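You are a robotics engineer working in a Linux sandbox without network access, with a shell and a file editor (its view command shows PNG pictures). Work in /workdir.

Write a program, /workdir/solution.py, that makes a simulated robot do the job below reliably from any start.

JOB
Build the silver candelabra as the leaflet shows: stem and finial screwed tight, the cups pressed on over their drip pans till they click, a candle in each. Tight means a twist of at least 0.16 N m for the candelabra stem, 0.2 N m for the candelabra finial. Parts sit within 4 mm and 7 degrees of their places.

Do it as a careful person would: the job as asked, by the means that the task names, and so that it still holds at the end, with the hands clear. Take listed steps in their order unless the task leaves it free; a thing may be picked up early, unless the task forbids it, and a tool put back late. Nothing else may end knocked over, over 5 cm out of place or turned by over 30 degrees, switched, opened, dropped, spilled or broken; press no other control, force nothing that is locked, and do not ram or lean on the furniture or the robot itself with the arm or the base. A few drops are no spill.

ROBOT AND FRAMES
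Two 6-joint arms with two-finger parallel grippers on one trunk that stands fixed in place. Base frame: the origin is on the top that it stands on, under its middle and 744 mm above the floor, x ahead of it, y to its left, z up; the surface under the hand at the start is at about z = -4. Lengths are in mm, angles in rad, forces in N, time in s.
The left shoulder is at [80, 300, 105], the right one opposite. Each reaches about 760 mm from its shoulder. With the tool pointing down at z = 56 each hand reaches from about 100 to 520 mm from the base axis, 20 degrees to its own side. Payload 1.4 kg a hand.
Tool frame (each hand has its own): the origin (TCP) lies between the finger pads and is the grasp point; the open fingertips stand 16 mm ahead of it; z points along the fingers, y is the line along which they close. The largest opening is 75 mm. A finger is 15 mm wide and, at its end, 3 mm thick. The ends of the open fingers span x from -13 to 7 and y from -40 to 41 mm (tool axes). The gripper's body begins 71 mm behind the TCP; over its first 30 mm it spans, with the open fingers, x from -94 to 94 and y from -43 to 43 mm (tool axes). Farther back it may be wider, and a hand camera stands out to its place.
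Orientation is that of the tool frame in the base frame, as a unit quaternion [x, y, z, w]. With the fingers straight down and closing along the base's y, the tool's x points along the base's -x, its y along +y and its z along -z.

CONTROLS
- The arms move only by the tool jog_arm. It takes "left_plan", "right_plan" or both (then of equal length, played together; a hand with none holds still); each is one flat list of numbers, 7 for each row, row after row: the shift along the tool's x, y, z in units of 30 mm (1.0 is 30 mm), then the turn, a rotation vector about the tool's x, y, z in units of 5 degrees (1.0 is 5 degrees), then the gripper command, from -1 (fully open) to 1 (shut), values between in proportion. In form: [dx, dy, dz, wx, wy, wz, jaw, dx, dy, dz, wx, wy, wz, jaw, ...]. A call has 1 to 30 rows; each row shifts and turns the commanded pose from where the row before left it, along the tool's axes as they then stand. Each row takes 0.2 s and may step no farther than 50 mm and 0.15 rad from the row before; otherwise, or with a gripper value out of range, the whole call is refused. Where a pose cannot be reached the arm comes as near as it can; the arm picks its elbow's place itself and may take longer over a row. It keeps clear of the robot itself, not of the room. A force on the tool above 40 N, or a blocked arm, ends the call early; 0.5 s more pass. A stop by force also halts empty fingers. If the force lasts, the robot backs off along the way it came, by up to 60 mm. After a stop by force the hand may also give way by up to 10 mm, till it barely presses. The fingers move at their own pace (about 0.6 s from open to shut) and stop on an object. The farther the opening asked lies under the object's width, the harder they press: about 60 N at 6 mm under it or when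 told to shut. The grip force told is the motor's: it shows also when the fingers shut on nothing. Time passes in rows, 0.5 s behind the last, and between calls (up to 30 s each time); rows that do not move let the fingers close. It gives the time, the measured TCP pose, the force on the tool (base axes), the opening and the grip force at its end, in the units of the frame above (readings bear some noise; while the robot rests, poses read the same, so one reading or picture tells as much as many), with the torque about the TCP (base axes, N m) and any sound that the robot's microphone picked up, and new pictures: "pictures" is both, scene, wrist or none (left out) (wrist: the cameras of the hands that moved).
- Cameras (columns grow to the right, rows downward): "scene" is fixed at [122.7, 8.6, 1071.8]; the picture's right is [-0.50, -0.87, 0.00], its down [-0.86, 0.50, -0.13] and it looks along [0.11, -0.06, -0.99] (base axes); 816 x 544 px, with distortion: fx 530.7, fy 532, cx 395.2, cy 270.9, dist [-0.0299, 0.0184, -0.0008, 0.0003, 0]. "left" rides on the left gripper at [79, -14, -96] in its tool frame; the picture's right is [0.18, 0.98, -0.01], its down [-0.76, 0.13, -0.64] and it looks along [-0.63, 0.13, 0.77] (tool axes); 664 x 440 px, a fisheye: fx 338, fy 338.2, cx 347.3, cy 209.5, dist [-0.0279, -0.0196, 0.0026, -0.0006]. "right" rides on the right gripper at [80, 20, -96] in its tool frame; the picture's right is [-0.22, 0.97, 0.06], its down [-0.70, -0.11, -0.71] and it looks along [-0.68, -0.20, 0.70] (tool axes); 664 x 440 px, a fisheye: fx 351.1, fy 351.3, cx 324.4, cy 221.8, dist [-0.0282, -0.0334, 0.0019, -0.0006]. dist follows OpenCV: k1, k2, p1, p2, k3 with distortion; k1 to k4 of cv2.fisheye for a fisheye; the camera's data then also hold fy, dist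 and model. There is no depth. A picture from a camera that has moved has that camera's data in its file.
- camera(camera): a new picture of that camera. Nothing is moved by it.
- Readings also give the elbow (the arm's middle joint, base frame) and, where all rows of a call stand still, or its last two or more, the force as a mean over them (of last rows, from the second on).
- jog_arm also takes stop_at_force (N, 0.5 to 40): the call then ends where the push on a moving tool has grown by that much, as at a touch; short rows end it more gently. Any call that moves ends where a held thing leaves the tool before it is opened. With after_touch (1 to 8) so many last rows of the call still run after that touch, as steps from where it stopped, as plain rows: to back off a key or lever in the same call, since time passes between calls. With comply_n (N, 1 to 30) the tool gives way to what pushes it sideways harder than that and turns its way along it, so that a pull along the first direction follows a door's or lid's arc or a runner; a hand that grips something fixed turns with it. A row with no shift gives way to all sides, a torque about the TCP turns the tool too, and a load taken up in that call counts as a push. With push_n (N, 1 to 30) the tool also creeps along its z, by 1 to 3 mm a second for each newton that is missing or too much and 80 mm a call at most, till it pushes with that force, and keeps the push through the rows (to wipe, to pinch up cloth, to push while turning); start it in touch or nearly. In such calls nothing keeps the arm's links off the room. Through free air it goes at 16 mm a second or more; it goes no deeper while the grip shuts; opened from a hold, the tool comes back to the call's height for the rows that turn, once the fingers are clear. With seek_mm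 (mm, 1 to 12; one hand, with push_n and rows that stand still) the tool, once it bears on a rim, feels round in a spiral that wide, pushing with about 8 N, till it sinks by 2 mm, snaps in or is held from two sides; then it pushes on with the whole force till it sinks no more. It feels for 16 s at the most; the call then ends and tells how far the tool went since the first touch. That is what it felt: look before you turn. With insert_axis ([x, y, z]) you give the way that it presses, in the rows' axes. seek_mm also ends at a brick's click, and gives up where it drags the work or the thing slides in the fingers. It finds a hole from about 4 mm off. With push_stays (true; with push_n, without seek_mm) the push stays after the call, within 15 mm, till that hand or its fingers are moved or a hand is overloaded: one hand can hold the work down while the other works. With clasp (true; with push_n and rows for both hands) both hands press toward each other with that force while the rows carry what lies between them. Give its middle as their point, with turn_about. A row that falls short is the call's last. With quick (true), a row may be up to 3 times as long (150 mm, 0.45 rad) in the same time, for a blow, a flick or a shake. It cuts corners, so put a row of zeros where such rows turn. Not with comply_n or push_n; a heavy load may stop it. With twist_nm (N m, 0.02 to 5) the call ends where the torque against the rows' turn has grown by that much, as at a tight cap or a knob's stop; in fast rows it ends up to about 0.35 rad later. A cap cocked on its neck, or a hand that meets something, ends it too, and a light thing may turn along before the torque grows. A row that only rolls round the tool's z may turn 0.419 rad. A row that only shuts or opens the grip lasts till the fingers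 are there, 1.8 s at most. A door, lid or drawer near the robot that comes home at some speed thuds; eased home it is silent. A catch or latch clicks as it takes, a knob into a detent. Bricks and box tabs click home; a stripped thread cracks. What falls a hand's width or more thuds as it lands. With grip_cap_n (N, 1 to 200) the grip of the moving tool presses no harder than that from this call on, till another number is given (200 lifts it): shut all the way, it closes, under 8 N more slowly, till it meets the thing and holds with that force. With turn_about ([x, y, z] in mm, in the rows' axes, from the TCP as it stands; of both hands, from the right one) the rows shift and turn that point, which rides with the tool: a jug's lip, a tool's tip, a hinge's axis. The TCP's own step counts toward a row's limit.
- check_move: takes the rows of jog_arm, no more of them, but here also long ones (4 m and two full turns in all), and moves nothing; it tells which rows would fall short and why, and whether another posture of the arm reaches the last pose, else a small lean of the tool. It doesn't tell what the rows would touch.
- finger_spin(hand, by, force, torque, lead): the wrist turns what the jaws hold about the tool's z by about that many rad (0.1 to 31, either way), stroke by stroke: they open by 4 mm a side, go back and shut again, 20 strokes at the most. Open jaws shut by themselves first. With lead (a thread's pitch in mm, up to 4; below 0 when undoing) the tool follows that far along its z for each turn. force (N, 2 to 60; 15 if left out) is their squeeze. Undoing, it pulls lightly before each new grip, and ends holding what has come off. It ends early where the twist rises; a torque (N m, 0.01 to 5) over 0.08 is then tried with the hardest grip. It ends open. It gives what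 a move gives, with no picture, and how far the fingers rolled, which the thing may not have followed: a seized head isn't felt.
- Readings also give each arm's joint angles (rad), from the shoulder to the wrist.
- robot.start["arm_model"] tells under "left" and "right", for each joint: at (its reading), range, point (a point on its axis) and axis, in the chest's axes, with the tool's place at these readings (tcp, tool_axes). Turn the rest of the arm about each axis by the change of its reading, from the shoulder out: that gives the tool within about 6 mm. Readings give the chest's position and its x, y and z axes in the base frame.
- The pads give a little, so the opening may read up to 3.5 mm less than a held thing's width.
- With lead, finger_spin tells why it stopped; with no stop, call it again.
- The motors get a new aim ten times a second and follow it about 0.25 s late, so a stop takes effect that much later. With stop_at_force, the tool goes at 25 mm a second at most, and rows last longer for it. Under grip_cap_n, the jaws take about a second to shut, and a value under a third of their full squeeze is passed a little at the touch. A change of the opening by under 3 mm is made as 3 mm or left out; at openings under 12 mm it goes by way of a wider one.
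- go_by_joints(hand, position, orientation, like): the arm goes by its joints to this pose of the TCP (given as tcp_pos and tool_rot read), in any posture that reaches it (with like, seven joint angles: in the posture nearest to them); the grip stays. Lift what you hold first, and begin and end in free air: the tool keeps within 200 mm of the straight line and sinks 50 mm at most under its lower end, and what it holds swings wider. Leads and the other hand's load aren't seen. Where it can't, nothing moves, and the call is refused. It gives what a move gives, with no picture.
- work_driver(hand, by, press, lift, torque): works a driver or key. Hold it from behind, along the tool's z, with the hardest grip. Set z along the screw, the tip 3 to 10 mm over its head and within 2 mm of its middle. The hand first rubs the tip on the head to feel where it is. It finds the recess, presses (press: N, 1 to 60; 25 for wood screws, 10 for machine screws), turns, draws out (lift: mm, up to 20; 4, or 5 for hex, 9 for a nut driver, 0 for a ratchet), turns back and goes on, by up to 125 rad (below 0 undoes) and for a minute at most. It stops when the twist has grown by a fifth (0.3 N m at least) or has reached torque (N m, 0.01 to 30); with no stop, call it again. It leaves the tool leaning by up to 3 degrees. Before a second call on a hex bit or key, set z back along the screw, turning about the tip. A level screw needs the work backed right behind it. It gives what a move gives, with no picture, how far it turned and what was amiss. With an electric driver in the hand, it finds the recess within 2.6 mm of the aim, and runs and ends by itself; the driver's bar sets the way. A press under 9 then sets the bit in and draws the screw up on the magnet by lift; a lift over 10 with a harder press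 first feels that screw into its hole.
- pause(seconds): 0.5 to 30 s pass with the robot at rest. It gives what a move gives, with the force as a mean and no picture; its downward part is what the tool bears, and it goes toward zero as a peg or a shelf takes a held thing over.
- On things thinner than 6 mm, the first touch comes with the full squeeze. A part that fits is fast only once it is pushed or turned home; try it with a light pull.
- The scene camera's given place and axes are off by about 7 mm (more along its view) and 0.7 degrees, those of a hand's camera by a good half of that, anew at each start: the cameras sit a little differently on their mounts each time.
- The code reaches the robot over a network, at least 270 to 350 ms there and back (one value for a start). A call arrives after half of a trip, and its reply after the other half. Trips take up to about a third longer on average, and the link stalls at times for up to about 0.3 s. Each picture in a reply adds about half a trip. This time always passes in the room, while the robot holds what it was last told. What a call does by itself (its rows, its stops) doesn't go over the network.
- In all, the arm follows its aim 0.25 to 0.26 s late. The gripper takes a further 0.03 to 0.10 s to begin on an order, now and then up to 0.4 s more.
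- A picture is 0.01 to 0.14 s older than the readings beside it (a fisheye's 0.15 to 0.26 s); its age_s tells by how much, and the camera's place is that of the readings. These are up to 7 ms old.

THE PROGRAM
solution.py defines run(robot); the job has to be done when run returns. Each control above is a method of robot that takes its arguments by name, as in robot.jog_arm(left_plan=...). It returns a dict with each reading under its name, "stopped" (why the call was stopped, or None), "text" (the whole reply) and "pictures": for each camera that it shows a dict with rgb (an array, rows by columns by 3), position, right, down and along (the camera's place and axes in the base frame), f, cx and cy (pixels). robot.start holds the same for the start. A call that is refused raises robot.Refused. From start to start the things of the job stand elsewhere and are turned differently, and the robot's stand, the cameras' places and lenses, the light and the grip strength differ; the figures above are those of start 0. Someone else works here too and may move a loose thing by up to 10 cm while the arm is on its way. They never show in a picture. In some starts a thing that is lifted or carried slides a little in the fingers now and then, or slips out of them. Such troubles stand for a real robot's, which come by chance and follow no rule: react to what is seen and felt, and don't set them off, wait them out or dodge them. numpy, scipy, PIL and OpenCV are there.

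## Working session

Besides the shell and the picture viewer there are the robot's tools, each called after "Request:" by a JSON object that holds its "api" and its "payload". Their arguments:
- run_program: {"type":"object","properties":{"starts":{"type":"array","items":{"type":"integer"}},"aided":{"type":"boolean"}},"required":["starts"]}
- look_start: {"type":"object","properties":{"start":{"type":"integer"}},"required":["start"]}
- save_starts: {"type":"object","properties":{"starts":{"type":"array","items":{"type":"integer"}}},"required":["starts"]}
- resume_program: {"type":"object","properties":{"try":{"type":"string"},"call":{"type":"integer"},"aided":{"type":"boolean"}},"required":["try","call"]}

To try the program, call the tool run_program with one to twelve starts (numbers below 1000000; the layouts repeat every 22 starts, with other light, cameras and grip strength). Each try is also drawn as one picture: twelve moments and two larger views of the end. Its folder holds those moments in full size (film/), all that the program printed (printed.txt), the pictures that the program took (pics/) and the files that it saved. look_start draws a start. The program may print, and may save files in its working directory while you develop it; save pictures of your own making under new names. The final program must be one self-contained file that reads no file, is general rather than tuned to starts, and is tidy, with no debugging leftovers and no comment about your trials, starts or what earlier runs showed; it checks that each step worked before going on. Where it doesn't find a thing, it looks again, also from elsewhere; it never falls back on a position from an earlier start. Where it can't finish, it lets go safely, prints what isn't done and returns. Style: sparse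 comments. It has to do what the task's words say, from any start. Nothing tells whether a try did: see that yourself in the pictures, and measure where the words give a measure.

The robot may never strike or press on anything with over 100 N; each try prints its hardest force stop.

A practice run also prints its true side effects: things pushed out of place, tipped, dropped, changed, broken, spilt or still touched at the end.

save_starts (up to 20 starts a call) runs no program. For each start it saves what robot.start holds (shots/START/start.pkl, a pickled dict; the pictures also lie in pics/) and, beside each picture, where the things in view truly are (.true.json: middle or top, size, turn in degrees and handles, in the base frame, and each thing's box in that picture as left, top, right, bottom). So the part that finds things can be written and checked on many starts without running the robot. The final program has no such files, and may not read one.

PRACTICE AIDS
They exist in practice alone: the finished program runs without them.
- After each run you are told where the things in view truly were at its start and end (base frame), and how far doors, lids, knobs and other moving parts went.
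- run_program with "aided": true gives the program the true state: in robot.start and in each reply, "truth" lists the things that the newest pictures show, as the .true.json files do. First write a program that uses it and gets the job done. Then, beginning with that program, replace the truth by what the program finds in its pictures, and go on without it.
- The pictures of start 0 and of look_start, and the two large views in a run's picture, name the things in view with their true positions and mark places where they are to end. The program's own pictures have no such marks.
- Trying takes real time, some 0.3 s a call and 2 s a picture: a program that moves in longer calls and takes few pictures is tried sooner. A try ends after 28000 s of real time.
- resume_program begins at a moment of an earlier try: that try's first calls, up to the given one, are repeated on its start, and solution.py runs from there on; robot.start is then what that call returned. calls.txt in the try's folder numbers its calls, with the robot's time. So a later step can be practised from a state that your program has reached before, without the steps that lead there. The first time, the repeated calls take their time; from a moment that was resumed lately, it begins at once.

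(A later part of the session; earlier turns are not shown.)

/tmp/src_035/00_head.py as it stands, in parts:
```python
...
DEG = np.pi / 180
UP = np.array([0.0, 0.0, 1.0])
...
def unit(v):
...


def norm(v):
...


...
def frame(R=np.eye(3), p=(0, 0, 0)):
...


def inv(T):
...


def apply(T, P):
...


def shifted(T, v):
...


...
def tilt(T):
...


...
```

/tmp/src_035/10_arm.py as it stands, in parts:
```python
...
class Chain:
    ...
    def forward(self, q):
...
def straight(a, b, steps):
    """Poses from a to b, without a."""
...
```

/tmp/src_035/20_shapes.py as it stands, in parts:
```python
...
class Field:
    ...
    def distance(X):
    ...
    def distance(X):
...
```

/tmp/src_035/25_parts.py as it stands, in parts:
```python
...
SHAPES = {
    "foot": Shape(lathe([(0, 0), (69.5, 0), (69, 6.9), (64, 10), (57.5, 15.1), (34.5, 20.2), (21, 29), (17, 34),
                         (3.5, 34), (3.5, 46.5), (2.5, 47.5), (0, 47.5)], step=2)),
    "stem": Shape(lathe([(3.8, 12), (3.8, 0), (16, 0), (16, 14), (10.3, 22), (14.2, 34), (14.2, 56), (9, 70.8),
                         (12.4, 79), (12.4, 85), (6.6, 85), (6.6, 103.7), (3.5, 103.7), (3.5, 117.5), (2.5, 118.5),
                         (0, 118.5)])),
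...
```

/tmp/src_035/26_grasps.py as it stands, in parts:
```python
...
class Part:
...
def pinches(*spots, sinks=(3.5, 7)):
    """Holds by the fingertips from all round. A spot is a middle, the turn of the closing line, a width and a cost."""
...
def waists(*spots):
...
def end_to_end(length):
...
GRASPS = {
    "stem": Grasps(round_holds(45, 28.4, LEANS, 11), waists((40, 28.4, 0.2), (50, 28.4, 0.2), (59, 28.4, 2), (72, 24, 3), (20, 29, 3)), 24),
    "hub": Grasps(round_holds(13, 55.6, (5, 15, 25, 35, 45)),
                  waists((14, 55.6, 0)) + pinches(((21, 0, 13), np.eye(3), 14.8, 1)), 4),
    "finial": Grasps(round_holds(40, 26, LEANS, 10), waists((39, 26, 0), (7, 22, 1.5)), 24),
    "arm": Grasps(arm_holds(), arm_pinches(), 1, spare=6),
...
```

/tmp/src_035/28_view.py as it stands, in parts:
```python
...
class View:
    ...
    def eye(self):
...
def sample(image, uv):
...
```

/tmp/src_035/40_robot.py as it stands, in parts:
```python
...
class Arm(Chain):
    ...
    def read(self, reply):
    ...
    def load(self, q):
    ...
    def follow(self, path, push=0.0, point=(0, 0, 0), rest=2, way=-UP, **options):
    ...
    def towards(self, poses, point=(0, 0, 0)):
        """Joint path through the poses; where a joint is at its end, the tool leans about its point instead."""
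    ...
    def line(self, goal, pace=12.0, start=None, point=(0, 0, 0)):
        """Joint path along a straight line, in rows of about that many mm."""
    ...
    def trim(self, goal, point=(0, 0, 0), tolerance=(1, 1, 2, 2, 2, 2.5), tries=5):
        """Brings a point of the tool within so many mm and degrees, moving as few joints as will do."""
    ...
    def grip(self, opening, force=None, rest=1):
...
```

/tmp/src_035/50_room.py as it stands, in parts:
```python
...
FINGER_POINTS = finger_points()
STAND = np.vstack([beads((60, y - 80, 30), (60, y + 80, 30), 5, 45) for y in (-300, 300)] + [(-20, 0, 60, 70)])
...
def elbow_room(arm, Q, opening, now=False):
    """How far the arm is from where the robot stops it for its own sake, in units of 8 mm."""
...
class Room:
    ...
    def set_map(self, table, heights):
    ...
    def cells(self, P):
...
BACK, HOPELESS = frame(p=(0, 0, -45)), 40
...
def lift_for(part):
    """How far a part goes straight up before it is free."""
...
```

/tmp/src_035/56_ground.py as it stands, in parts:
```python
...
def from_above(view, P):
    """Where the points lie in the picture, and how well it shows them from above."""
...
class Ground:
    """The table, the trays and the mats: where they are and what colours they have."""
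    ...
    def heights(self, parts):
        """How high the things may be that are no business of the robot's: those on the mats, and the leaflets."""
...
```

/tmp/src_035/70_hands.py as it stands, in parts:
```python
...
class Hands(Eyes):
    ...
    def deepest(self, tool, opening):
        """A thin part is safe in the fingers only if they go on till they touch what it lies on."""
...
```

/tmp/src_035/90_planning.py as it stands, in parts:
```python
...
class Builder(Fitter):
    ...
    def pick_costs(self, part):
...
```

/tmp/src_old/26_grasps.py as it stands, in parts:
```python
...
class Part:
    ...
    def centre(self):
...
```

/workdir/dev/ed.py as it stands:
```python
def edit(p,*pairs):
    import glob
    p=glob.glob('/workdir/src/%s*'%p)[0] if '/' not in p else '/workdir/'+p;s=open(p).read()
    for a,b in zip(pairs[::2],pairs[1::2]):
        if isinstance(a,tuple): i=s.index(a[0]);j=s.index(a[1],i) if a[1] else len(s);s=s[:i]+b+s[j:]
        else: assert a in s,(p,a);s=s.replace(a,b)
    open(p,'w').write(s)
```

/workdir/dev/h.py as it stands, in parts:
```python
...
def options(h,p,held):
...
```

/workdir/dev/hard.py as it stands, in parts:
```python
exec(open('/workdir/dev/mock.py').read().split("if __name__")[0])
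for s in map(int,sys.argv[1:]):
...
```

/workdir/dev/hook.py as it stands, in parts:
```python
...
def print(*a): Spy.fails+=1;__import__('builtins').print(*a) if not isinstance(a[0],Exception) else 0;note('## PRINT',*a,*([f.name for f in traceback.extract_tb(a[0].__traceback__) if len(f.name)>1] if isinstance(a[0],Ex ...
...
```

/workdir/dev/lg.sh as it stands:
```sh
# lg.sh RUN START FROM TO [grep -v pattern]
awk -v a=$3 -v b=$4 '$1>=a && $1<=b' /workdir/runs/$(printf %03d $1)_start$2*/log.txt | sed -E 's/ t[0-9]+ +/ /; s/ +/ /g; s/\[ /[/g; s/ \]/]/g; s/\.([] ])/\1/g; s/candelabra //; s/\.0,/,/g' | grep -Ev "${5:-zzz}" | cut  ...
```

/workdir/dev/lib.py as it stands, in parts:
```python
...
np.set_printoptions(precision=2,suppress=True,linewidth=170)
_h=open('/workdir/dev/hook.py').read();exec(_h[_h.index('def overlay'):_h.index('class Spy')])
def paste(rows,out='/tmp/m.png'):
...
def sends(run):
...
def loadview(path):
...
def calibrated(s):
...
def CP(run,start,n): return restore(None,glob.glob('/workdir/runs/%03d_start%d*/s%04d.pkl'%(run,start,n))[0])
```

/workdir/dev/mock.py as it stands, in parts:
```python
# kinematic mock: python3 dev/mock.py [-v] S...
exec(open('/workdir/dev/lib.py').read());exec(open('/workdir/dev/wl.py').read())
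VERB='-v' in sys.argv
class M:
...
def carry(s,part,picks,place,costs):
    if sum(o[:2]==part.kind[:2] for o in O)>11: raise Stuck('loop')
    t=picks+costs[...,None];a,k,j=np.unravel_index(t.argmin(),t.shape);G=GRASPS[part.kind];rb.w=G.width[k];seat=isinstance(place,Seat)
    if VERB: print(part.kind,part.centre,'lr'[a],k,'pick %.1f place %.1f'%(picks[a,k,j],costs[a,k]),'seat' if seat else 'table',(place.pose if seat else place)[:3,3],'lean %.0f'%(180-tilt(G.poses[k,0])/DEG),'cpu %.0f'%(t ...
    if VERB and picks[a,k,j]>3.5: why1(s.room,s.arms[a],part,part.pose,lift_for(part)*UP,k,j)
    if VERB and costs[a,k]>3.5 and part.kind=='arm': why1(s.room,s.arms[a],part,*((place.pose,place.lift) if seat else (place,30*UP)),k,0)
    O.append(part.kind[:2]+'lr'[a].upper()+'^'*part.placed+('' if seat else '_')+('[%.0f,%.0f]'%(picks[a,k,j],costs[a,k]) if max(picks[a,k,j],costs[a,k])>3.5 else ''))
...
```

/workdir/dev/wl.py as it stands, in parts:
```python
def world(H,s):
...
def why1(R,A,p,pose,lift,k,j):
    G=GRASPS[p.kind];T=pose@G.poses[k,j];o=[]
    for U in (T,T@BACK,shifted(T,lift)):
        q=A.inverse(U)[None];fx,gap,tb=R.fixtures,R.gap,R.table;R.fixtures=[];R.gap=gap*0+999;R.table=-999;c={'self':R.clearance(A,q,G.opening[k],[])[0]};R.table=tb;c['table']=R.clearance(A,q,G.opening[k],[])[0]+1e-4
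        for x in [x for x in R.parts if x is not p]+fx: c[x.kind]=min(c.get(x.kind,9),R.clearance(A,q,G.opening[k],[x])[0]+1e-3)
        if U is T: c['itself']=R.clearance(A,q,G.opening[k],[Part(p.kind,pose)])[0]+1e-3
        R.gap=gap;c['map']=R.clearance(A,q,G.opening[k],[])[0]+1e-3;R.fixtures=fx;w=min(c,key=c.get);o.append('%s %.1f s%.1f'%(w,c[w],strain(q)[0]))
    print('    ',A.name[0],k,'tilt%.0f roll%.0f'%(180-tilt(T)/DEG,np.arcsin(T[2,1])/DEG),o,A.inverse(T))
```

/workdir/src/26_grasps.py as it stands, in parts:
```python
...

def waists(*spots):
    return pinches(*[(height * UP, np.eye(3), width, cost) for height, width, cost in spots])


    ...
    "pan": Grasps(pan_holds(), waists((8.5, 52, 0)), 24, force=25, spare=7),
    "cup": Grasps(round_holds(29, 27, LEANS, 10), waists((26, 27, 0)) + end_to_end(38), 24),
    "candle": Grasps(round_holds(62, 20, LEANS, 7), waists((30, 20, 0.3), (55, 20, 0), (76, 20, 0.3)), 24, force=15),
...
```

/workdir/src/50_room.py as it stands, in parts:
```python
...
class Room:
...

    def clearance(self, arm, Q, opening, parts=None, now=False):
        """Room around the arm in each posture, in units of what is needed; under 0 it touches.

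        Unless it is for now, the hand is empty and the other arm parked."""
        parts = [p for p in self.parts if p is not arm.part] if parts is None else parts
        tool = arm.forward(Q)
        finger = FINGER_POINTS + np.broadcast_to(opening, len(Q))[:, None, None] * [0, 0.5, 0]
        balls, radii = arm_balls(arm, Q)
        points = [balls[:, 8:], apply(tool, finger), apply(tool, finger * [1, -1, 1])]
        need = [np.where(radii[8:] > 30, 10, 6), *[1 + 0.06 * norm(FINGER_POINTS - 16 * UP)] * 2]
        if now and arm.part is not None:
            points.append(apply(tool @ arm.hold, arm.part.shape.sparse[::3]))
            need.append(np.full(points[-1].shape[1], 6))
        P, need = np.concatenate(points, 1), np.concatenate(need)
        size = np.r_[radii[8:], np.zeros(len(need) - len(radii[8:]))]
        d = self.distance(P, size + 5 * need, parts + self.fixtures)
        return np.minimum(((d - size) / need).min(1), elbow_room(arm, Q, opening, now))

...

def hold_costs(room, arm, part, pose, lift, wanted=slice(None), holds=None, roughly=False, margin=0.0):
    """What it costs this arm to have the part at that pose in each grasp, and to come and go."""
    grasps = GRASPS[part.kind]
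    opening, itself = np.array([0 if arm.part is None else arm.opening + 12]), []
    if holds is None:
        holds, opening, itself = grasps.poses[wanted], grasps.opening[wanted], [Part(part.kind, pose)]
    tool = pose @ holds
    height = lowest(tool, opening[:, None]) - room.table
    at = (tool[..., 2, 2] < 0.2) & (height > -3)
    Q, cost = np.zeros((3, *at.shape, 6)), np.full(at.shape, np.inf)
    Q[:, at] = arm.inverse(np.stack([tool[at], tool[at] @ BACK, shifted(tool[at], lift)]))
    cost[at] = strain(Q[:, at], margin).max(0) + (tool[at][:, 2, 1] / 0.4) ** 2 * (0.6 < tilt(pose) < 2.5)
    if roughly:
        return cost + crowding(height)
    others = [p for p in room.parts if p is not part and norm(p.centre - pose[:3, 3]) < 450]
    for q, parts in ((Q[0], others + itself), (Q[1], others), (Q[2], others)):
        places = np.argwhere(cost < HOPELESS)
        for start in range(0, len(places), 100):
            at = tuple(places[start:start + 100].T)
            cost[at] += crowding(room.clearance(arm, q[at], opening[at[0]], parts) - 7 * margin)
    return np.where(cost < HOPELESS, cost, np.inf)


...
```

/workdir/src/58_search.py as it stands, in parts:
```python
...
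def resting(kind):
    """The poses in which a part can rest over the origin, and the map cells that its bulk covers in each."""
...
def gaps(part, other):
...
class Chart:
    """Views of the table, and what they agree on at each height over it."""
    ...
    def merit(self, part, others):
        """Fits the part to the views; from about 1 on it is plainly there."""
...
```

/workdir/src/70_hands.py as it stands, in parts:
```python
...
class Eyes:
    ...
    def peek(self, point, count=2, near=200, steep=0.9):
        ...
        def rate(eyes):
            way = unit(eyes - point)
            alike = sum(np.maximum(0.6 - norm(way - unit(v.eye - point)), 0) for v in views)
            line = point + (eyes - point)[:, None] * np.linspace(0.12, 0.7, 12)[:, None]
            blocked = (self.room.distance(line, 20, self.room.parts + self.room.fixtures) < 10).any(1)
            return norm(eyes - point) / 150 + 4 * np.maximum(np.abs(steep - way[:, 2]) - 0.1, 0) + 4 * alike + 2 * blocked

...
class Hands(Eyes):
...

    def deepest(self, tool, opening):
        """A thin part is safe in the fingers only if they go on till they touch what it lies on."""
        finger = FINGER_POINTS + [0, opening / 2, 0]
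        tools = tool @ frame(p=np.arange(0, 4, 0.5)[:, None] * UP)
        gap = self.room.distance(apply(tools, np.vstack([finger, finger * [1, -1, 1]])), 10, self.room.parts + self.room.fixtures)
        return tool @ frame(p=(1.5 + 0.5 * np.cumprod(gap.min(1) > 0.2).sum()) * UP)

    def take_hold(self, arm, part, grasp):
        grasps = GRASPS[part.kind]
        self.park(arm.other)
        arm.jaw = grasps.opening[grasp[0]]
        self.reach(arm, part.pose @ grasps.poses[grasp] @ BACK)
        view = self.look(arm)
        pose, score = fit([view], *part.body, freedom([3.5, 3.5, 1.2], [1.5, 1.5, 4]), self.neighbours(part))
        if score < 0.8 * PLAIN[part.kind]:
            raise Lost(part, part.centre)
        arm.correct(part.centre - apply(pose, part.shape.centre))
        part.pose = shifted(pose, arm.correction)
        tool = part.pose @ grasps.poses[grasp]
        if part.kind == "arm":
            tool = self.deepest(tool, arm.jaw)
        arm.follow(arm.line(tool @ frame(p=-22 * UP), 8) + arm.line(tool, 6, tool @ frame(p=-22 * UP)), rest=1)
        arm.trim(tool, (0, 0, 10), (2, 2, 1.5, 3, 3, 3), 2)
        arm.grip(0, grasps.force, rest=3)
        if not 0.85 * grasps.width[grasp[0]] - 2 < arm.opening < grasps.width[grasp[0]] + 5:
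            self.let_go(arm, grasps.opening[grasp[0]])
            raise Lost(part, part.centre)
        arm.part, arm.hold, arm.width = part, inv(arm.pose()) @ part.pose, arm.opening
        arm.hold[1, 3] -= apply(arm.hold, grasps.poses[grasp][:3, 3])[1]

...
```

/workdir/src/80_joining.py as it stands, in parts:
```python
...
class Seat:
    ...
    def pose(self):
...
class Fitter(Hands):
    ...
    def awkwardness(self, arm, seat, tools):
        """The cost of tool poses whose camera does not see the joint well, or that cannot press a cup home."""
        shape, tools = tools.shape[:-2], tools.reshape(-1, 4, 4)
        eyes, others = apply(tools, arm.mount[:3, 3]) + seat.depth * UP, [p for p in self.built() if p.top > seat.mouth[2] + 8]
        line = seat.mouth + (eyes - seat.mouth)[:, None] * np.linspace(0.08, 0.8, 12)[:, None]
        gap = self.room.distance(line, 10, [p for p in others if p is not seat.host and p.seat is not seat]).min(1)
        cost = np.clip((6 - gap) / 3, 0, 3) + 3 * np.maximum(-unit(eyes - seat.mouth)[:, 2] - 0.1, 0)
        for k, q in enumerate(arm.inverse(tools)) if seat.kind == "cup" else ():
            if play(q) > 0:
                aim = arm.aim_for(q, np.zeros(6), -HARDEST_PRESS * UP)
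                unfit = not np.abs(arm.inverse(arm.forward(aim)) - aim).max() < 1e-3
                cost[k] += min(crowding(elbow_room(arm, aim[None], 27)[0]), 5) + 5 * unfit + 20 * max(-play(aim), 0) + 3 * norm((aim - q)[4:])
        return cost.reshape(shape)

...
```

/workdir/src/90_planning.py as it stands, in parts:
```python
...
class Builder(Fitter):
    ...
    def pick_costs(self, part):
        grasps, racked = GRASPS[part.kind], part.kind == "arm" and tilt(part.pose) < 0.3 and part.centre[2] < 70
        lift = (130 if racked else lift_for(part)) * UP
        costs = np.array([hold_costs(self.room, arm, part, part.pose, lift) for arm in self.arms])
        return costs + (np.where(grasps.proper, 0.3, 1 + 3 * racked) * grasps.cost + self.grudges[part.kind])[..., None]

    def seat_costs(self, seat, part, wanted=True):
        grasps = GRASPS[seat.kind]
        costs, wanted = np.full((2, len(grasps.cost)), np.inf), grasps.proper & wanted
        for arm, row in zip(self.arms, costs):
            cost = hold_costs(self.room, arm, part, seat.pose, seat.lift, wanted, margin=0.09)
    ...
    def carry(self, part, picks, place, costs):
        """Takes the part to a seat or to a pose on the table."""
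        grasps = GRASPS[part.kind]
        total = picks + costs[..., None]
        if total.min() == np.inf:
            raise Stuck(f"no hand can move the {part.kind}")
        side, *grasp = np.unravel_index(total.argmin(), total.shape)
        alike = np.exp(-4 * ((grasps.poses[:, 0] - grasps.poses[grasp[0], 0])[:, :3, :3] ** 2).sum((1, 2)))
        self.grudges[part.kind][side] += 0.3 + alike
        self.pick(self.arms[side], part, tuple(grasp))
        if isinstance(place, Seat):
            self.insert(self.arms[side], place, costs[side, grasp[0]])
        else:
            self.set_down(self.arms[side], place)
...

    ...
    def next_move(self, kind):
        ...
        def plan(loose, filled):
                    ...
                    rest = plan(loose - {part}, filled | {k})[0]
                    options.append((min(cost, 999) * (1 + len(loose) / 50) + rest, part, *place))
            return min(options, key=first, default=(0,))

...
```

```bash
cd /workdir; export OMP_NUM_THREADS=1; python3 - <<'E'
exec(open('/workdir/dev/lib.py').read())
S={d['n']:d for d in sends('035_start69')};A=Chain('right');A.other=Chain('left')
for n in (1182,1204,1226,*[n for n in range(1243,1275) if n in S and S[n]['by']=='take_hold']):
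    d=S[n];q=d['q'];T=A.forward(q);F=FINGER_POINTS+[0,d['o']/2,0];P=apply(T,np.vstack([F,F*[1,-1,1]]))
    k=norm(P[:,None]-STAND[:,:3]).min(1).argmin()
    print(n,T[:3,3],'room %.1f'%elbow_room(A,q[None],d['o'])[0],'nearest',P[k],[round((norm(P-[60,-300,z])).min()) for z in (40,55,70,85)],'axis %.0f'%norm((P-[60,0,40])[:,::2]).min())
for s,x in ((1,(724,-594)),(12,(658,-490))):
    H,Vs,T=calibrated(s);W=pickle.load(open(f'/workdir/dev/cal/W{s}.pkl','rb'));C=Chart.__new__(Chart);C.views=Vs;C.ground=H.room;o=[]
    for p in resting('cup')[0][1:26:2]:
        P=Part('cup',shifted(p,[*x,W['table']]));o.append((C.merit(P,[]),P))
    m,P=max(o,key=first);print(s,m,P.centre,P.pose[:3,2])
    W['parts']=[(k,P.pose if k=='cup' and norm(apply(p,SHAPES[k].centre)[:2]-x)<5 else p) for k,p in W['parts']];pickle.dump(W,open(f'/workdir/dev/cal/W{s}.pkl','wb'))
E
grep -n "FINGER_CORNERS" src/*.py | head -3
```

```text
1182 [ 134.46 -348.18   32.24] room 0.8 nearest [ 116.98 -328.69   24.53] [65, 66, 68, 69] axis 59
1204 [ 134.87 -350.69   45.44] room 0.8 nearest [ 117.16 -330.85   37.51] [65, 66, 67, 68] axis 57
1226 [ 135.48 -351.35   46.88] room 0.8 nearest [ 117.43 -331.83   38.92] [66, 67, 68, 69] axis 57
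1248 [ 130.65 -344.91   26.78] room 0.5 nearest [ 111.29 -326.02   20.58] [60, 63, 66, 70] axis 55
1249 [ 130.68 -345.15   25.85] room 0.5 nearest [ 111.24 -326.34   19.62] [60, 63, 67, 70] axis 55
1250 [ 130.75 -344.93   25.76] room 0.5 nearest [ 112.89 -330.81   18.16] [64, 67, 70, 73] axis 57
1 1.0506182435907658 [ 726.74 -593.15    7.99] [-0.53 -0.82  0.22]
12 1.030726807521123 [ 659.52 -489.21    6.59] [ 0.85 -0.36  0.39]
src/28_view.py:29:FINGER_CORNERS = np.array([(x, y, z) for z, far, thick in ((16, -6, 3), (-50, -80, 28), (-66, -80, 28))
src/28_view.py:31:FINGERS = {side: Block(FINGER_CORNERS * [1, side, 1]) for side in (-1, 1)}
src/50_room.py:39:        corners = FINGER_CORNERS[[1, 5, 7]] + np.broadcast_to(opening, len(Q))[:, None, None] * [0, 0.5, 0]
```

```bash
cd /workdir; export OMP_NUM_THREADS=1; python3 - <<'E'
exec(open('/workdir/dev/ed.py').read())
edit('26','''def waists(*spots):
    return pinches(*[(height * UP, np.eye(3), width, cost) for height, width, cost in spots])''','''def waists(*spots, **options):
    return pinches(*[(height * UP, np.eye(3), width, cost) for height, width, cost in spots], **options)''',
'waists((26, 27, 0)) + end_to_end(38)','waists((26, 27, 0), sinks=(0.7, 3.5, 7)) + end_to_end(38)')
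edit('50','''    def clearance(self, arm''','''    def sight(self, point, eyes, parts):
        """The least room along the lines from the point to the eyes."""
        return self.distance(point + (eyes - point)[:, None] * np.linspace(0.1, 0.8, 12)[:, None], 20, parts).min(1)

    def clearance(self, arm''',
'''def hold_costs(''','''def lies(pose):
    return 0.6 < tilt(pose) < 2.5


def wedge(tool):
    """Where one finger is much the lower, the shift that brings it close up to the part."""
    return 4.5 * np.sign(tool[..., 2:3, 1]) * np.clip(4 * abs(tool[..., 2:3, 1]) - 1, 0, 1) * tool[..., :3, 1]


def hold_costs(''',
'''    opening, itself = np.array([0 if arm.part is None else arm.opening + 12]), []
    if holds is None:
        holds, opening, itself = grasps.poses[wanted], grasps.opening[wanted], [Part(part.kind, pose)]
    tool = pose @ holds
''','''    opening, itself, makeshift = np.array([0 if arm.part is None else arm.opening + 12]), [], True
    if holds is None:
        holds, opening, itself = grasps.poses[wanted], grasps.opening[wanted], [Part(part.kind, pose)]
        makeshift = ~grasps.proper[wanted][:, None, None]
    tool = pose @ holds
    tool[..., :3, 3] += wedge(tool) * makeshift * lies(pose)
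''',
'''(tool[at][:, 2, 1] / 0.4) ** 2 * (0.6 < tilt(pose) < 2.5)''','''(tool[at][:, 2, 1] / 0.35) ** 2 * lies(pose)''')
edit('70','''            line = point + (eyes - point)[:, None] * np.linspace(0.12, 0.7, 12)[:, None]
            blocked = (self.room.distance(line, 20, self.room.parts + self.room.fixtures) < 10).any(1)
''','''            blocked = self.room.sight(point, eyes, self.room.parts + self.room.fixtures) < 8
''',
('    def deepest(','    def take_hold'),'''    def finger_room(self, tools, opening):
        finger = FINGER_POINTS + [0, opening / 2, 0]
        points = apply(tools, np.vstack([finger, finger * [1, -1, 1]]))
        return self.room.distance(points, 10, self.room.parts + self.room.fixtures).min(-1)

    def close_in(self, arm, tool, wedging, thin):
        """Puts the open fingers round the part.

        A thin part is safe in them only if they go on till they touch what it lies on.
        When wedging, the lower finger is pressed on the table and the other does the closing."""
        slide, goal = 1.2 * wedge(tool) * wedging, shifted(tool, wedge(tool) * wedging)
        if thin:
            deeper = self.finger_room(goal @ frame(p=np.arange(0, 4, 0.5)[:, None] * UP), arm.jaw) > 0.2
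            goal = goal @ frame(p=(1.5 + 0.5 * np.cumprod(deeper).sum()) * UP)
        start = shifted(goal, 0.4 * norm(slide) * UP - slide)
        near = start @ frame(p=-22 * UP)
        arm.follow(arm.line(near, 8) + arm.line(start, 6, near), rest=1)
        arm.trim(start, 10 * UP, (2, 2, 1.5, 3, 3, 3), 2)
        if norm(slide) > 1:
            touches = self.finger_room(shifted(goal, -3 * UP)[None], arm.jaw)[0] < 0
            arm.follow(arm.towards(straight(start, goal, 4)), np.arange(1, 5) * touches, 16 * UP)

''',
('''        tool = part.pose @ grasps.poses[grasp]
        if part.kind == "arm":''','''        arm.grip(0, grasps.force'''),'''        self.close_in(arm, part.pose @ grasps.poses[grasp], lies(part.pose) and not grasps.proper[grasp[0]], part.kind == "arm")
''')
edit('80',('        line = seat.mouth + (eyes','        cost = np.clip((6'),'''        gap = self.room.sight(seat.mouth, eyes, [p for p in others if p is not seat.host and p.seat is not seat])
''')
edit('90',('''        costs = np.array([hold_costs(self.room, arm, part, part.pose, lift)''','''        return costs + (np.where'''),'''        costs = np.array([hold_costs(self.room, arm, part, part.pose, lift) for arm in self.arms])
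        others = [p for p in self.room.parts if p is not part]
        for arm, cost in zip(self.arms, costs):
            eyes = apply(part.pose @ grasps.poses[cost < np.inf] @ BACK, arm.mount[:3, 3])
            hidden = np.clip((6 - self.room.sight(part.centre + 6 * UP, eyes, others)) / 4, 0, 3)
            cost[cost < np.inf] += hidden + 5 * np.maximum(0.45 - unit(eyes - part.centre)[:, 2], 0) * lies(part.pose)
''',
'''        total = picks + costs[..., None]
''','''        total = picks + 2 * np.maximum(picks - 4, 0) + np.minimum(costs, 25)[..., None]
''',
'''options.append((min(cost, 999) * (1 + len(loose) / 50) + rest, part, *place))''',
'''hard = np.clip(sources[part].min() - 3, 0, 99)
                    options.append((min(cost, 999) * (1 + len(loose) / 50) + hard * len(loose) + rest, part, *place))''')
edit('dev/hook.py','t=picks+costs[...,None];','t=picks+2*np.maximum(picks-4,0)+np.minimum(costs,25)[...,None];')
edit('dev/mock.py','t=picks+costs[...,None];','t=picks+2*np.maximum(picks-4,0)+np.minimum(costs,25)[...,None];')
edit('dev/wl.py','''G=GRASPS[p.kind];T=pose@G.poses[k,j];o=[]
''','''G=GRASPS[p.kind];T=pose@G.poses[k,j];o=[];T=shifted(T,wedge(T)*lies(pose)*(not G.proper[k]))
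''')
E
(python3 dev/hard.py $(seq 0 10) > /tmp/o3 2>&1 &  python3 dev/hard.py $(seq 11 21) > /tmp/o4 2>&1; wait); cat /tmp/o3 /tmp/o4 | cut -c1-200
```

```text
0 finial [158. 282.  12.] tilt 86 r 99 4.6 alone 1.8
1 arm [ 164. -297.    4.] tilt 79 r 104 5.3 alone 2.4
1 arm [ 675. -751.    6.] tilt 108 r 763 19.0 alone 19.0
     r 3511 tilt63 roll62 ['map -0.4 s0.0', 'map 0.4 s0.0', 'map 0.7 s0.1'] [-0.56  1.34  0.59  0.17  1.99  1.75]
1 cup [ 727. -593.    8.] tilt 77 r 728 inf alone inf
3 cup [ 145. -317.   21.] tilt 79 r 86 4.5 alone 2.5
7 cup [ 711. -512.   10.] tilt 76 r 685 9.5 alone 9.4
     r 62 tilt44 roll41 ['itself 0.3 s0.0', 'map 3.5 s0.0', 'table 3.7 s0.0'] [-0.42  1.09  0.88  0.42  1.45  1.78]
9 cup [ 401. -668.    9.] tilt 79 r 502 7.0 alone 5.3
     r 107 tilt3 roll-1 ['pan tray 1.4 s0.0', 'map 7.7 s0.6', 'map 6.8 s0.1'] [-0.74  0.91  0.91  1.29  1.6  -1.86]
11 cup [ 170. -381.   21.] tilt 76 r 137 9.3 alone 4.6
     r 57 tilt18 roll-18 ['pan tray 0.6 s0.0', 'self 2.9 s0.0', 'self 0.9 s0.0'] [-0.38 -0.13  2.36  1.05  1.85  0.3 ]
12 cup [ 476. -633.   10.] tilt 76 r 533 6.6 alone 1.2
12 cup [ 660. -489.    7.] tilt 67 r 629 6.1 alone 5.5
     r 45 tilt44 roll15 ['table 1.1 s0.0', 'map 6.8 s0.0', 'map 3.6 s0.0'] [-0.38  1.05  0.82  0.53  1.32  0.1 ]
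19 stem [530.  78.  16.] tilt 93 r 520 4.2 alone 4.2
     r 34 tilt37 roll29 ['itself 0.6 s0.0', 'map 4.0 s0.0', 'map 5.0 s0.0'] [0.61 0.86 1.11 0.54 1.42 0.73]
19 cup [ 479. -561.    7.] tilt 78 r 494 4.1 alone 4.0
     r 111 tilt21 roll17 ['itself 2.8 s0.0', 'foot 9.0 s0.0', 'pan tray 5.2 s0.0'] [-0.74  0.91  1.01  1.1   1.23  0.97]
20 arm [ 663. -640.   11.] tilt 102 r 692 10.9 alone 10.9
     r 472 tilt51 roll36 ['arm tray -0.3 s0.0', 'foot 9.0 s0.0', 'arm tray 5.1 s0.1'] [-0.61  1.2   0.62  0.43  1.41  0.72]
21 cup [ 481. -662.   13.] tilt 75 r 555 7.7 alone 0.9
```

```bash
cd /workdir; export OMP_NUM_THREADS=1; cat > dev/hard2.py <<'E'
exec(open('/workdir/dev/mock.py').read().split("if __name")[0])
for a in sys.argv[1:]:
    s,x,y=map(int,a.split(','));rb=M();B=world(Builder(rb),s);R=B.room;p=min(R.parts,key=lambda p:norm(p.centre[:2]-[x,y]));A=B.arms[int(y<0)];G=GRASPS[p.kind]
    R.parts=[o for o in R.parts if o is p or o.placed];print(s,p.kind)
    HOPELESS=400;C=hold_costs(R,A,p,p.pose,lift_for(p)*UP);print('rough',hold_costs(R,A,p,p.pose,lift_for(p)*UP,roughly=True).min())
    for f in np.argsort(C.ravel())[:7]:
        k,j=np.unravel_index(f,C.shape)
        if C[k,j]<400: print('%.1f'%C[k,j],apply(G.poses[k,j],13*UP).round(),end='');why1(R,A,p,p.pose,lift_for(p)*UP,k,j)
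E
python3 dev/hard2.py 1,727,-593 1,675,-751 20,663,-640 7,711,-512 | cut -c1-190
```

```text
1 cup
rough 5.440850152540187
63.0 [-2.  1. 27.]     r 59 tilt68 roll68 ['map -2.2 s0.0', 'arm tray 1.0 s0.0', 'map -2.2 s0.0'] [-0.57  1.3   0.77 -0.08  1.18  1.34]
63.0 [-2.  1. 27.]     r 56 tilt69 roll68 ['map -2.2 s0.0', 'arm tray 1.0 s0.0', 'map -2.2 s0.0'] [-0.53  1.2   0.98 -0.23  1.37  1.37]
63.4 [ 0. -0. 26.]     r 96 tilt68 roll-68 ['map -2.2 s0.0', 'arm tray 1.0 s0.0', 'map -2.2 s0.0'] [-0.53  1.21  0.92 -0.08  0.91 -1.82]
66.1 [-2.  0. 28.]     r 95 tilt68 roll-68 ['map -2.4 s0.0', 'arm tray 1.2 s0.0', 'map -2.4 s0.0'] [-0.53  1.2   0.94 -0.08  0.91 -1.82]
68.3 [-2.  0. 27.]     r 98 tilt68 roll-68 ['map -2.5 s0.0', 'arm tray 0.9 s0.0', 'map -2.4 s0.0'] [-0.48  1.15  1.08 -0.22  1.11 -1.77]
68.8 [-1.  0. 28.]     r 92 tilt69 roll-68 ['map -2.5 s0.1', 'arm tray 0.8 s0.3', 'map -2.5 s0.1'] [-0.57  1.32  0.68  0.14  0.72 -1.89]
74.2 [-2.  1. 27.]     r 98 tilt56 roll-55 ['map -2.9 s0.0', 'map 4.0 s0.0', 'map -2.7 s0.0'] [-0.47  1.25  0.65  0.34  1.15 -1.71]
1 arm
rough 6.3978974597835645
14.5 [49.  0. -7.]     r 3371 tilt62 roll-62 ['arm tray 0.1 s0.1', 'arm tray 3.2 s0.0', 'arm tray 0.1 s0.2'] [-0.54  1.36  0.56  0.14  1.65 -1.51]
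17.0 [62.  0. -7.]     r 3511 tilt63 roll62 ['map -0.4 s0.0', 'map 0.4 s0.0', 'map 0.7 s0.1'] [-0.56  1.34  0.59  0.17  1.99  1.75]
21.7 [62.  0. -7.]     r 3512 tilt63 roll62 ['arm tray -0.7 s0.0', 'arm tray 2.6 s0.0', 'arm tray 0.1 s0.0'] [-0.61  1.29  0.7   0.07  1.79  1.72]
21.9 [62.  0. -7.]     r 3926 tilt65 roll-62 ['arm tray -1.0 s0.0', 'arm tray 3.2 s0.0', 'arm tray 1.3 s0.0'] [-0.55  1.32  0.65  0.05  1.53 -1.4 ]
26.1 [49.  0. -7.]     r 3370 tilt63 roll-62 ['arm tray -0.6 s0.0', 'arm tray 0.6 s0.0', 'arm tray -0.3 s0.0'] [-0.59  1.29  0.69  0.06  1.45 -1.53]
31.1 [62.  0. -7.]     r 3924 tilt69 roll-62 ['arm tray -0.3 s0.0', 'arm tray -1.1 s0.0', 'arm tray 0.4 s0.0'] [-0.65  1.3   0.74 -0.06  1.13 -1.43]
31.6 [49.  0. -7.]     r 2947 tilt63 roll62 ['arm tray -1.9 s0.0', 'map 1.7 s0.0', 'arm tray 0.5 s0.0'] [-0.59  1.29  0.68  0.09  1.92  1.61]
20 arm
rough 0.3480777754481629
10.5 [36. -2. -0.]     r 472 tilt51 roll36 ['arm tray -0.3 s0.0', 'foot 9.0 s0.0', 'arm tray 5.1 s0.1'] [-0.61  1.2   0.62  0.43  1.41  0.72]
12.7 [34.  0.  5.]     r 2766 tilt58 roll41 ['itself -0.5 s0.0', 'arm tray 6.8 s0.0', 'arm tray 5.0 s0.0'] [-0.6   1.05  1.02  0.06  1.44  0.79]
14.9 [34.  0.  5.]     r 2767 tilt53 roll41 ['itself -0.7 s0.0', 'foot 9.0 s0.0', 'arm tray 5.2 s0.0'] [-0.63  1.2   0.65  0.39  1.31  0.75]
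15.4 [37. -1. -0.]     r 476 tilt51 roll36 ['itself -0.8 s0.0', 'foot 9.0 s0.0', 'arm tray 4.7 s0.2'] [-0.61  1.22  0.6   0.44  1.41  0.72]
22.5 [  0.   0. -11.]     r 1330 tilt49 roll-47 ['arm tray -1.3 s0.1', 'arm tray 5.5 s0.2', 'arm tray 2.9 s0.1'] [-0.51  0.89  1.3   0.09  1.5  -1.9 ]
22.7 [  0.   0. -11.]     r 1331 tilt52 roll-47 ['arm tray -1.3 s0.1', 'arm tray 3.9 s0.0', 'arm tray 1.8 s0.1'] [-0.46  0.91  1.33 -0.    1.69 -1.87]
23.3 [  0.   0. -11.]     r 1329 tilt47 roll-47 ['arm tray -1.4 s0.3', 'arm tray 7.1 s0.4', 'arm tray 4.6 s0.3'] [-0.57  0.91  1.22  0.22  1.31 -1.95]
7 cup
rough 3.515272136842349
5.1 [-1.  1. 27.]     r 62 tilt44 roll41 ['itself 0.3 s0.0', 'map 3.5 s0.0', 'table 3.7 s0.0'] [-0.42  1.09  0.88  0.42  1.45  1.78]
6.2 [-1.  1. 27.]     r 98 tilt44 roll-41 ['table 0.2 s0.0', 'map 2.0 s0.0', 'map 1.4 s0.0'] [-0.27  1.17  0.64  0.57  1.56 -1.26]
7.6 [-1.  1. 28.]     r 65 tilt47 roll41 ['table 0.0 s0.0', 'pan tray 3.4 s0.0', 'table 2.1 s0.0'] [-0.47  1.13  0.86  0.38  1.27  1.75]
8.0 [-1.  1. 27.]     r 59 tilt42 roll41 ['itself 0.2 s0.0', 'map 0.7 s0.0', 'map 1.5 s0.0'] [-0.37  1.09  0.83  0.5   1.64  1.81]
10.8 [-1.  1. 28.]     r 95 tilt47 roll-41 ['table -0.3 s0.0', 'map 3.9 s0.0', 'map 2.9 s0.0'] [-0.32  1.08  0.83  0.42  1.37 -1.29]
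15.0 [ 0. -0. 26.]     r 60 tilt42 roll41 ['table -0.5 s0.0', 'map 0.7 s0.0', 'map 0.9 s0.0'] [-0.37  1.1   0.81  0.5   1.64  1.81]
15.7 [-1.  1. 28.]     r 92 tilt52 roll-41 ['table -0.8 s0.0', 'map 6.0 s0.0', 'map 4.6 s0.0'] [-0.37  1.05  0.92  0.33  1.18 -1.31]
```

```bash
cd /workdir; export OMP_NUM_THREADS=1; sed -n '/def covered/,$p' src/56_ground.py; python3 - <<'E'
exec(open('/workdir/dev/lib.py').read())
o=[]
for s in (1,20):
    H,Vs,T=calibrated(s);W=pickle.load(open(f'/workdir/dev/cal/W{s}.pkl','rb'));G=Ground(H.arms,Vs,H.room.table);W['heights']=G.heights([Part(k,p) for k,p in W['parts']]);pickle.dump(W,open(f'/workdir/dev/cal/W{s}.pkl','wb'))
    x,y=np.meshgrid(np.arange(820,100,-1.),np.arange(-200,-900,-1.),indexing='ij');P=np.dstack([x,y,0*x+H.room.table+10]);best=0*x;im=np.zeros((*x.shape,3),np.uint8)
    for v in Vs:
        uv,w=from_above(v,P);m=w>best;im[m]=sample(v.rgb[...,::-1].copy(),uv)[m];best=np.maximum(best,w)
    H.room.set_map(W['table'],W['heights']);h=W['heights'][H.room.cells(P)[:2]];e=ndimage.maximum_filter(h,2)!=ndimage.minimum_filter(h,2);im[e]=(0,0,255);print(np.unique(h))
    o.append(im)
paste([o])
E
```

```text
    def covered(self, parts, size):
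        """Where unknown things of at least that size hide the table."""
        holes = self.top & ~grown(grown(self.wood, 8), -8) & ~footprint(self.fixtures + parts, 12)
        return grown(grown(holes, -size // 2), int(0.7 * size)) & holes

    def heights(self, parts):
        """How high the things may be that are no business of the robot's: those on the mats, and the leaflets."""
        thin = int(Room.CELL / STEP)
        on_mats = self.on_mats & ~footprint(parts, 8)
        inside = ndimage.distance_transform_edt(grown(grown(ndimage.binary_fill_holes(on_mats), -6), 6)) * STEP
        large = self.covered(parts, 100)
        rows = np.arange(len(large))[:, None]
        depth = (rows - np.maximum.accumulate(np.where(large, 0, rows))) * STEP
        leaning = np.where(table_grid(STEP, 0)[..., 0] > 380, np.minimum(15 + 2.5 * depth, 270), 110)
        heights = np.maximum(large * leaning, (inside > 0) * np.minimum(35 + 3 * inside, 85))
        return heights.reshape(Room.SIZE[0], thin, -1, thin).max((1, 3))


def best_views(views, point, count):
    """Views that show the point well and from different sides."""
    merit = np.array([np.sqrt(from_above(v, point + 12 * np.array([[[1, 0, 0], [-1, 1, 0], [-1, -1, 0], UP]]))[1]).mean()
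                      / norm(v.eye - point) ** 0.5 for v in views])
    ways, chosen = unit([v.eye - point for v in views]), []
    while len(chosen) < count and merit.max() > 1e-6:
        chosen.append(merit.argmax())
        merit *= np.minimum(1, norm(ways - ways[chosen[-1]]) / 0.5) ** 0.5
    return [views[k] for k in chosen]
[  0.  20.  25.  30.  35.  40.  45.  50.  55.  60.  65.  70.  75.  80.  85.  90.  95. 100. 105. 110. 115. 120. 125. 130. 135. 140. 145. 150. 155. 160. 165. 170. 175.
 180. 185. 190. 195. 200. 205. 210. 215. 220. 225. 230. 235. 240. 245. 250. 255. 260. 265. 270.]
[  0.  20.  25.  30.  35.  40.  45.  50.  55.  60.  65.  70.  75.  80.  85.  90.  95. 100. 105. 110. 115. 120. 125. 130. 135. 140. 145. 150. 155. 160. 165. 170. 175.
 180. 185. 190. 195. 200. 205. 210. 215. 220. 225. 230. 235. 240. 245. 250. 255. 260. 265. 270.]
```

View /tmp/m.png

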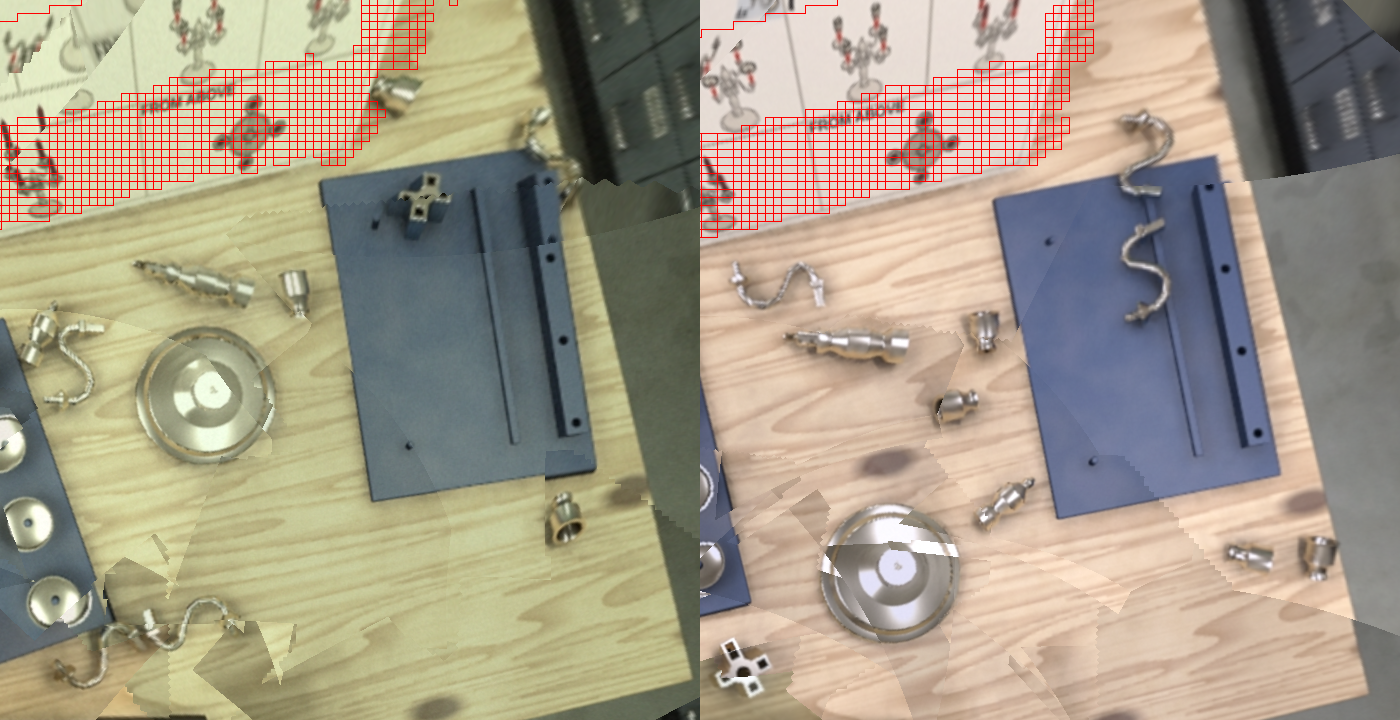

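```bash
cd /workdir; export OMP_NUM_THREADS=1; (python3 dev/mock.py 7 20 > /tmp/o3 2>&1 &  python3 dev/mock.py 12 18 > /tmp/o4 2>&1; wait); cat /tmp/o3 /tmp/o4 | cut -c1-500; sh dev/lg.sh 35 82 785 832 "match|settle|T arm" | head -60
```

```text
7 cpu147 t1200 stR r170 huR_ huR fiR r135 arL arL[1,4] arR_[5,1] T71 arL arL_[5,1] T71 arL paR paR paR paR cuR p66 cuR_ cuR p51 cuR_[4,0] cuR p57 cuR_[9,0] cuR p42 caR caR caR caR
20 cpu196 t1415 stR r100 drag[ 363. -360.   19.] r170 huR_ huR fiR r135 arR arR_ arR_[6,1] T71 arR_[4,3] T71 arR arR arR_[15,17] arR_ arL paR paR paR paR cuR p80 cuR p72 cuR_ cuR p55 cuR_ cuR p51 caR caR caR caR
12 cpu151 t1303 stR_ stR r170 huR fiR r135 arL arR arL_[4,0] T71 arL arL_ arR[1,4] paR paR paR paR cuR p54 cuR_[5,0] cuR p55 cuR_[6,0] cuR p51 caR_ cuR_ cuR p51 caR caR caR caR
18 cpu144 t1300 stR r170 huR fiL_ fiR r125 arL arL[0,4] arL_ T64 arR_ arR_ T71 arL arL paR paR paR paR[0,4] cuR p57 cuR_ cuR_ cuR p60 cuR[8,1] p51 cuR_ cuL nohelper p56 caR caR caR caR_ caL
785 check_seat rl arm 0.32 [0.4 0.4 1.9] [2.7 -0.2 -0.3]
785 # seated arm [-0.8 -0 0] 2.2 False
785 # carry arm [140 77 2] r 1121 2.1 3.9 seat [371 -277 133] lean 59
790 take_hold r arm 0.34 [-0.3 7.7 0.2] [0.8 -0.1 3]
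796 hold r arm 0.38 [-2.1 -0.6 1.2] [-1.3 -0.3 1.1]
796 picked 9.0
796 insert
802 hold rl arm 0.31 [0.8 -0.7 -1] [-1.3 -3.4 2.6]
806 hold rl arm 0.31 [-0.8 -0 0.8] [-0.6 -1 0.1]
806 start [-1.5 2.3 23] tilt [4.7 6 -0.3] F [-0.1 1.2 -0.3]
807 landed [-1.3 0 19] tilt [4 4.9 0.4] F [-0.5 -0.8 2.9]
808 slid [-0.3 0.5 18.7] tilt [5.1 5.4 -0.5] F [0.2 -2.2 1.7]
809 slid [2.3 -1.3 18.9] tilt [5 4.9 -0.3] F [1.2 -2 1.3]
810 upright [1.6 -4.5 18.1] tilt [-0.7 0.7 0.7] F [0.1 0.7 3.3]
815 hold rl arm 0.30 [0.1 0.3 1.1] [-2.7 -5.9 0.5]
820 start [0.1 2.4 22] tilt [6.1 1.3 -1.8] F [-0.1 -0.1 -0.7]
823 landed [-2.8 2.5 22.7] tilt [6.4 1.5 0.1] F [-4.2 -0.7 6.8]
824 slid [-2.4 -1.7 19.4] tilt [7 1.8 -0] F [-0.6 -1.6 4.1]
825 slid [-2.1 -5 17.8] tilt [6.5 0.5 -0] F [-0.8 -1.7 4.2]
826 upright [0.7 -6.5 16.2] tilt [-0.9 0.6 1.2] F [1.8 2.8 3.6]
827 sink 0 [-0.7 -8.4 13.9] tilt [-1 1.1 0.7] F [0.2 0.5 5.1]
829 hold rl arm 0.28 [0.9 1.2 1.5] [-3.1 -11 0]
829 seen [-0.4 0.4 19.1] tilt [5.5 5.5 -10.4] F [-0.5 0.1 5.5]
830 ## PRINT the arm sits badly in the fingers build install carry insert check_hold
830 # recover
```

```bash
cd /workdir; export OMP_NUM_THREADS=1; sh dev/lg.sh 35 81 571 593 "match|settle" | head -30; ls runs/035_start81/s05*; python3 - <<'E'
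exec(open('/workdir/dev/lib.py').read());exec(open('/workdir/dev/wl.py').read())
B,_=CP(35,81,571);R=B.room
for p in R.parts:
  if p.kind=='arm' and p.centre[1]>150 and p.centre[0]>400:
    C=B.pick_costs(p);G=GRASPS['arm'];print(p.centre,tilt(p.pose)/DEG,[(t.kind,apply(inv(t.pose),p.pose[:3,3]),apply(inv(t.pose)@p.pose,(75,0,39))) for t in B.ground.trays if gaps(p,t).min()<5])
    for a in (0,1):
      for k in np.argsort(C[a,:,0])[:4]:
        if C[a,k,0]<99: print('%.1f'%C[a,k,0],apply(G.poses[k,0],13*UP).round(),end='');why1(R,B.arms[a],p,p.pose,(130 if tilt(p.pose)<.3 else 14)*UP,k,0)
paste([[cv2.resize(loadview('/workdir/runs/035_start81/v%04d.pkl'%n).rgb[...,::-1],None,fx=1.1,fy=1.1) for n in (563,568)]])
E
```

```text
571 peek [442.9 204.9 34.8] [563, 568, 571]
571 # carry arm [442 205 35] r 115 9.7 2.8 seat [466 -235 136] lean 60
577 take_hold r arm 0.28 [-0.2 -1 -0.5] [-2 -0.2 5]
582 # work loose
592 ## PRINT the arm sticks build install carry pick
592 # recover
runs/035_start81/s0519.pkl
runs/035_start81/s0531.pkl
runs/035_start81/s0557.pkl
runs/035_start81/s0571.pkl
[447.27 164.69  14.08] 103.71863872138636 [('arm tray', array([124.72,  51.51,  17.63]), array([43.45, 74.72, 16.13]))]
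0.2 [29.  1. 11.]     l 125 tilt16 roll-4 ['arm 2.0 s0.0', 'foot 9.0 s0.0', 'arm 4.0 s0.0'] [0.33 0.55 1.53 1.   1.83 1.49]
0.2 [48.  1. -7.]     l 565 tilt20 roll0 ['itself 2.4 s0.0', 'foot 9.0 s0.0', 'arm 8.1 s0.0'] [0.42 0.5  1.59 0.87 1.85 0.92]
0.3 [30. -1. 10.]     l 134 tilt4 roll4 ['arm tray 1.8 s0.0', 'foot 9.0 s0.0', 'arm 6.0 s0.0'] [ 0.43  0.56  1.54  1.    1.57 -1.55]
0.3 [48. -1. -7.]     l 573 tilt5 roll0 ['arm 1.9 s0.0', 'foot 9.0 s0.0', 'arm 4.4 s0.0'] [0.33 0.66 1.35 1.1  1.64 0.85]
2.5 [62.  0. -7.]     r 3666 tilt37 roll10 ['itself 1.6 s0.0', 'foot 9.0 s0.0', 'arm 8.0 s0.0'] [0.95 0.96 0.87 0.87 2.03 1.04]
3.1 [62.  0. -7.]     r 3772 tilt20 roll-10 ['itself 1.6 s0.6', 'foot 9.0 s0.5', 'arm 5.3 s0.6'] [ 1.    0.97  0.88  1.01  1.77 -2.  ]
3.2 [63.  2. -9.]     r 761 tilt41 roll30 ['arm tray 1.2 s0.0', 'foot 9.0 s0.0', 'arm 7.8 s0.0'] [0.86 0.7  1.42 0.33 1.75 1.08]
3.2 [49.  0. -7.]     r 3106 tilt29 roll13 ['arm tray 1.3 s0.0', 'foot 9.0 s0.0', 'arm 8.3 s0.3'] [0.81 1.08 0.62 0.94 1.51 0.4 ]
[442.08 205.13  34.8 ] 3.181864281622363 [('arm tray', array([39.61, 92.56, 32.42]), array([116.58,  95.78,  67.22]))]
8.0 [14.  0. 22.]     l 1765 tilt33 roll-10 ['itself 2.8 s0.0', 'foot 9.0 s0.0', 'foot 9.0 s0.0'] [0.24 0.05 2.13 0.41 1.62 0.41]
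8.0 [14.  0. 22.]     l 1766 tilt25 roll-10 ['itself 2.8 s0.0', 'foot 9.0 s0.0', 'foot 9.0 s0.0'] [0.21 0.17 1.96 0.61 1.54 0.38]
8.0 [14.  0. 22.]     l 1804 tilt42 roll9 ['itself 2.8 s0.0', 'foot 9.0 s0.0', 'foot 9.0 s0.0'] [0.44 0.05 2.18 0.33 1.99 0.29]
8.0 [14.  0. 22.]     l 1805 tilt33 roll9 ['itself 2.8 s0.0', 'foot 9.0 s0.0', 'foot 9.0 s0.0'] [0.4  0.15 2.   0.56 1.92 0.32]
8.7 [75.  0. 33.]     r 4693 tilt60 roll2 ['itself 1.0 s0.0', 'arm tray 6.4 s0.0', 'foot 9.0 s0.0'] [0.9  0.85 1.21 0.03 1.65 0.09]
8.7 [14.  0. 22.]     r 1884 tilt51 roll38 ['itself 1.0 s0.0', 'foot 9.0 s0.0', 'foot 9.0 s0.0'] [0.97 0.72 1.39 0.18 1.87 1.18]
8.8 [14.  0. 22.]     r 1885 tilt46 roll38 ['itself 1.0 s0.0', 'foot 9.0 s0.0', 'foot 9.0 s0.0'] [0.92 0.76 1.29 0.3  1.68 1.15]
9.2 [14.  0. 22.]     r 2193 tilt40 roll-38 ['itself 0.9 s0.3', 'foot 9.0 s0.4', 'foot 9.0 s0.3'] [ 0.98  0.75  1.31  0.41  1.43 -1.95]
```

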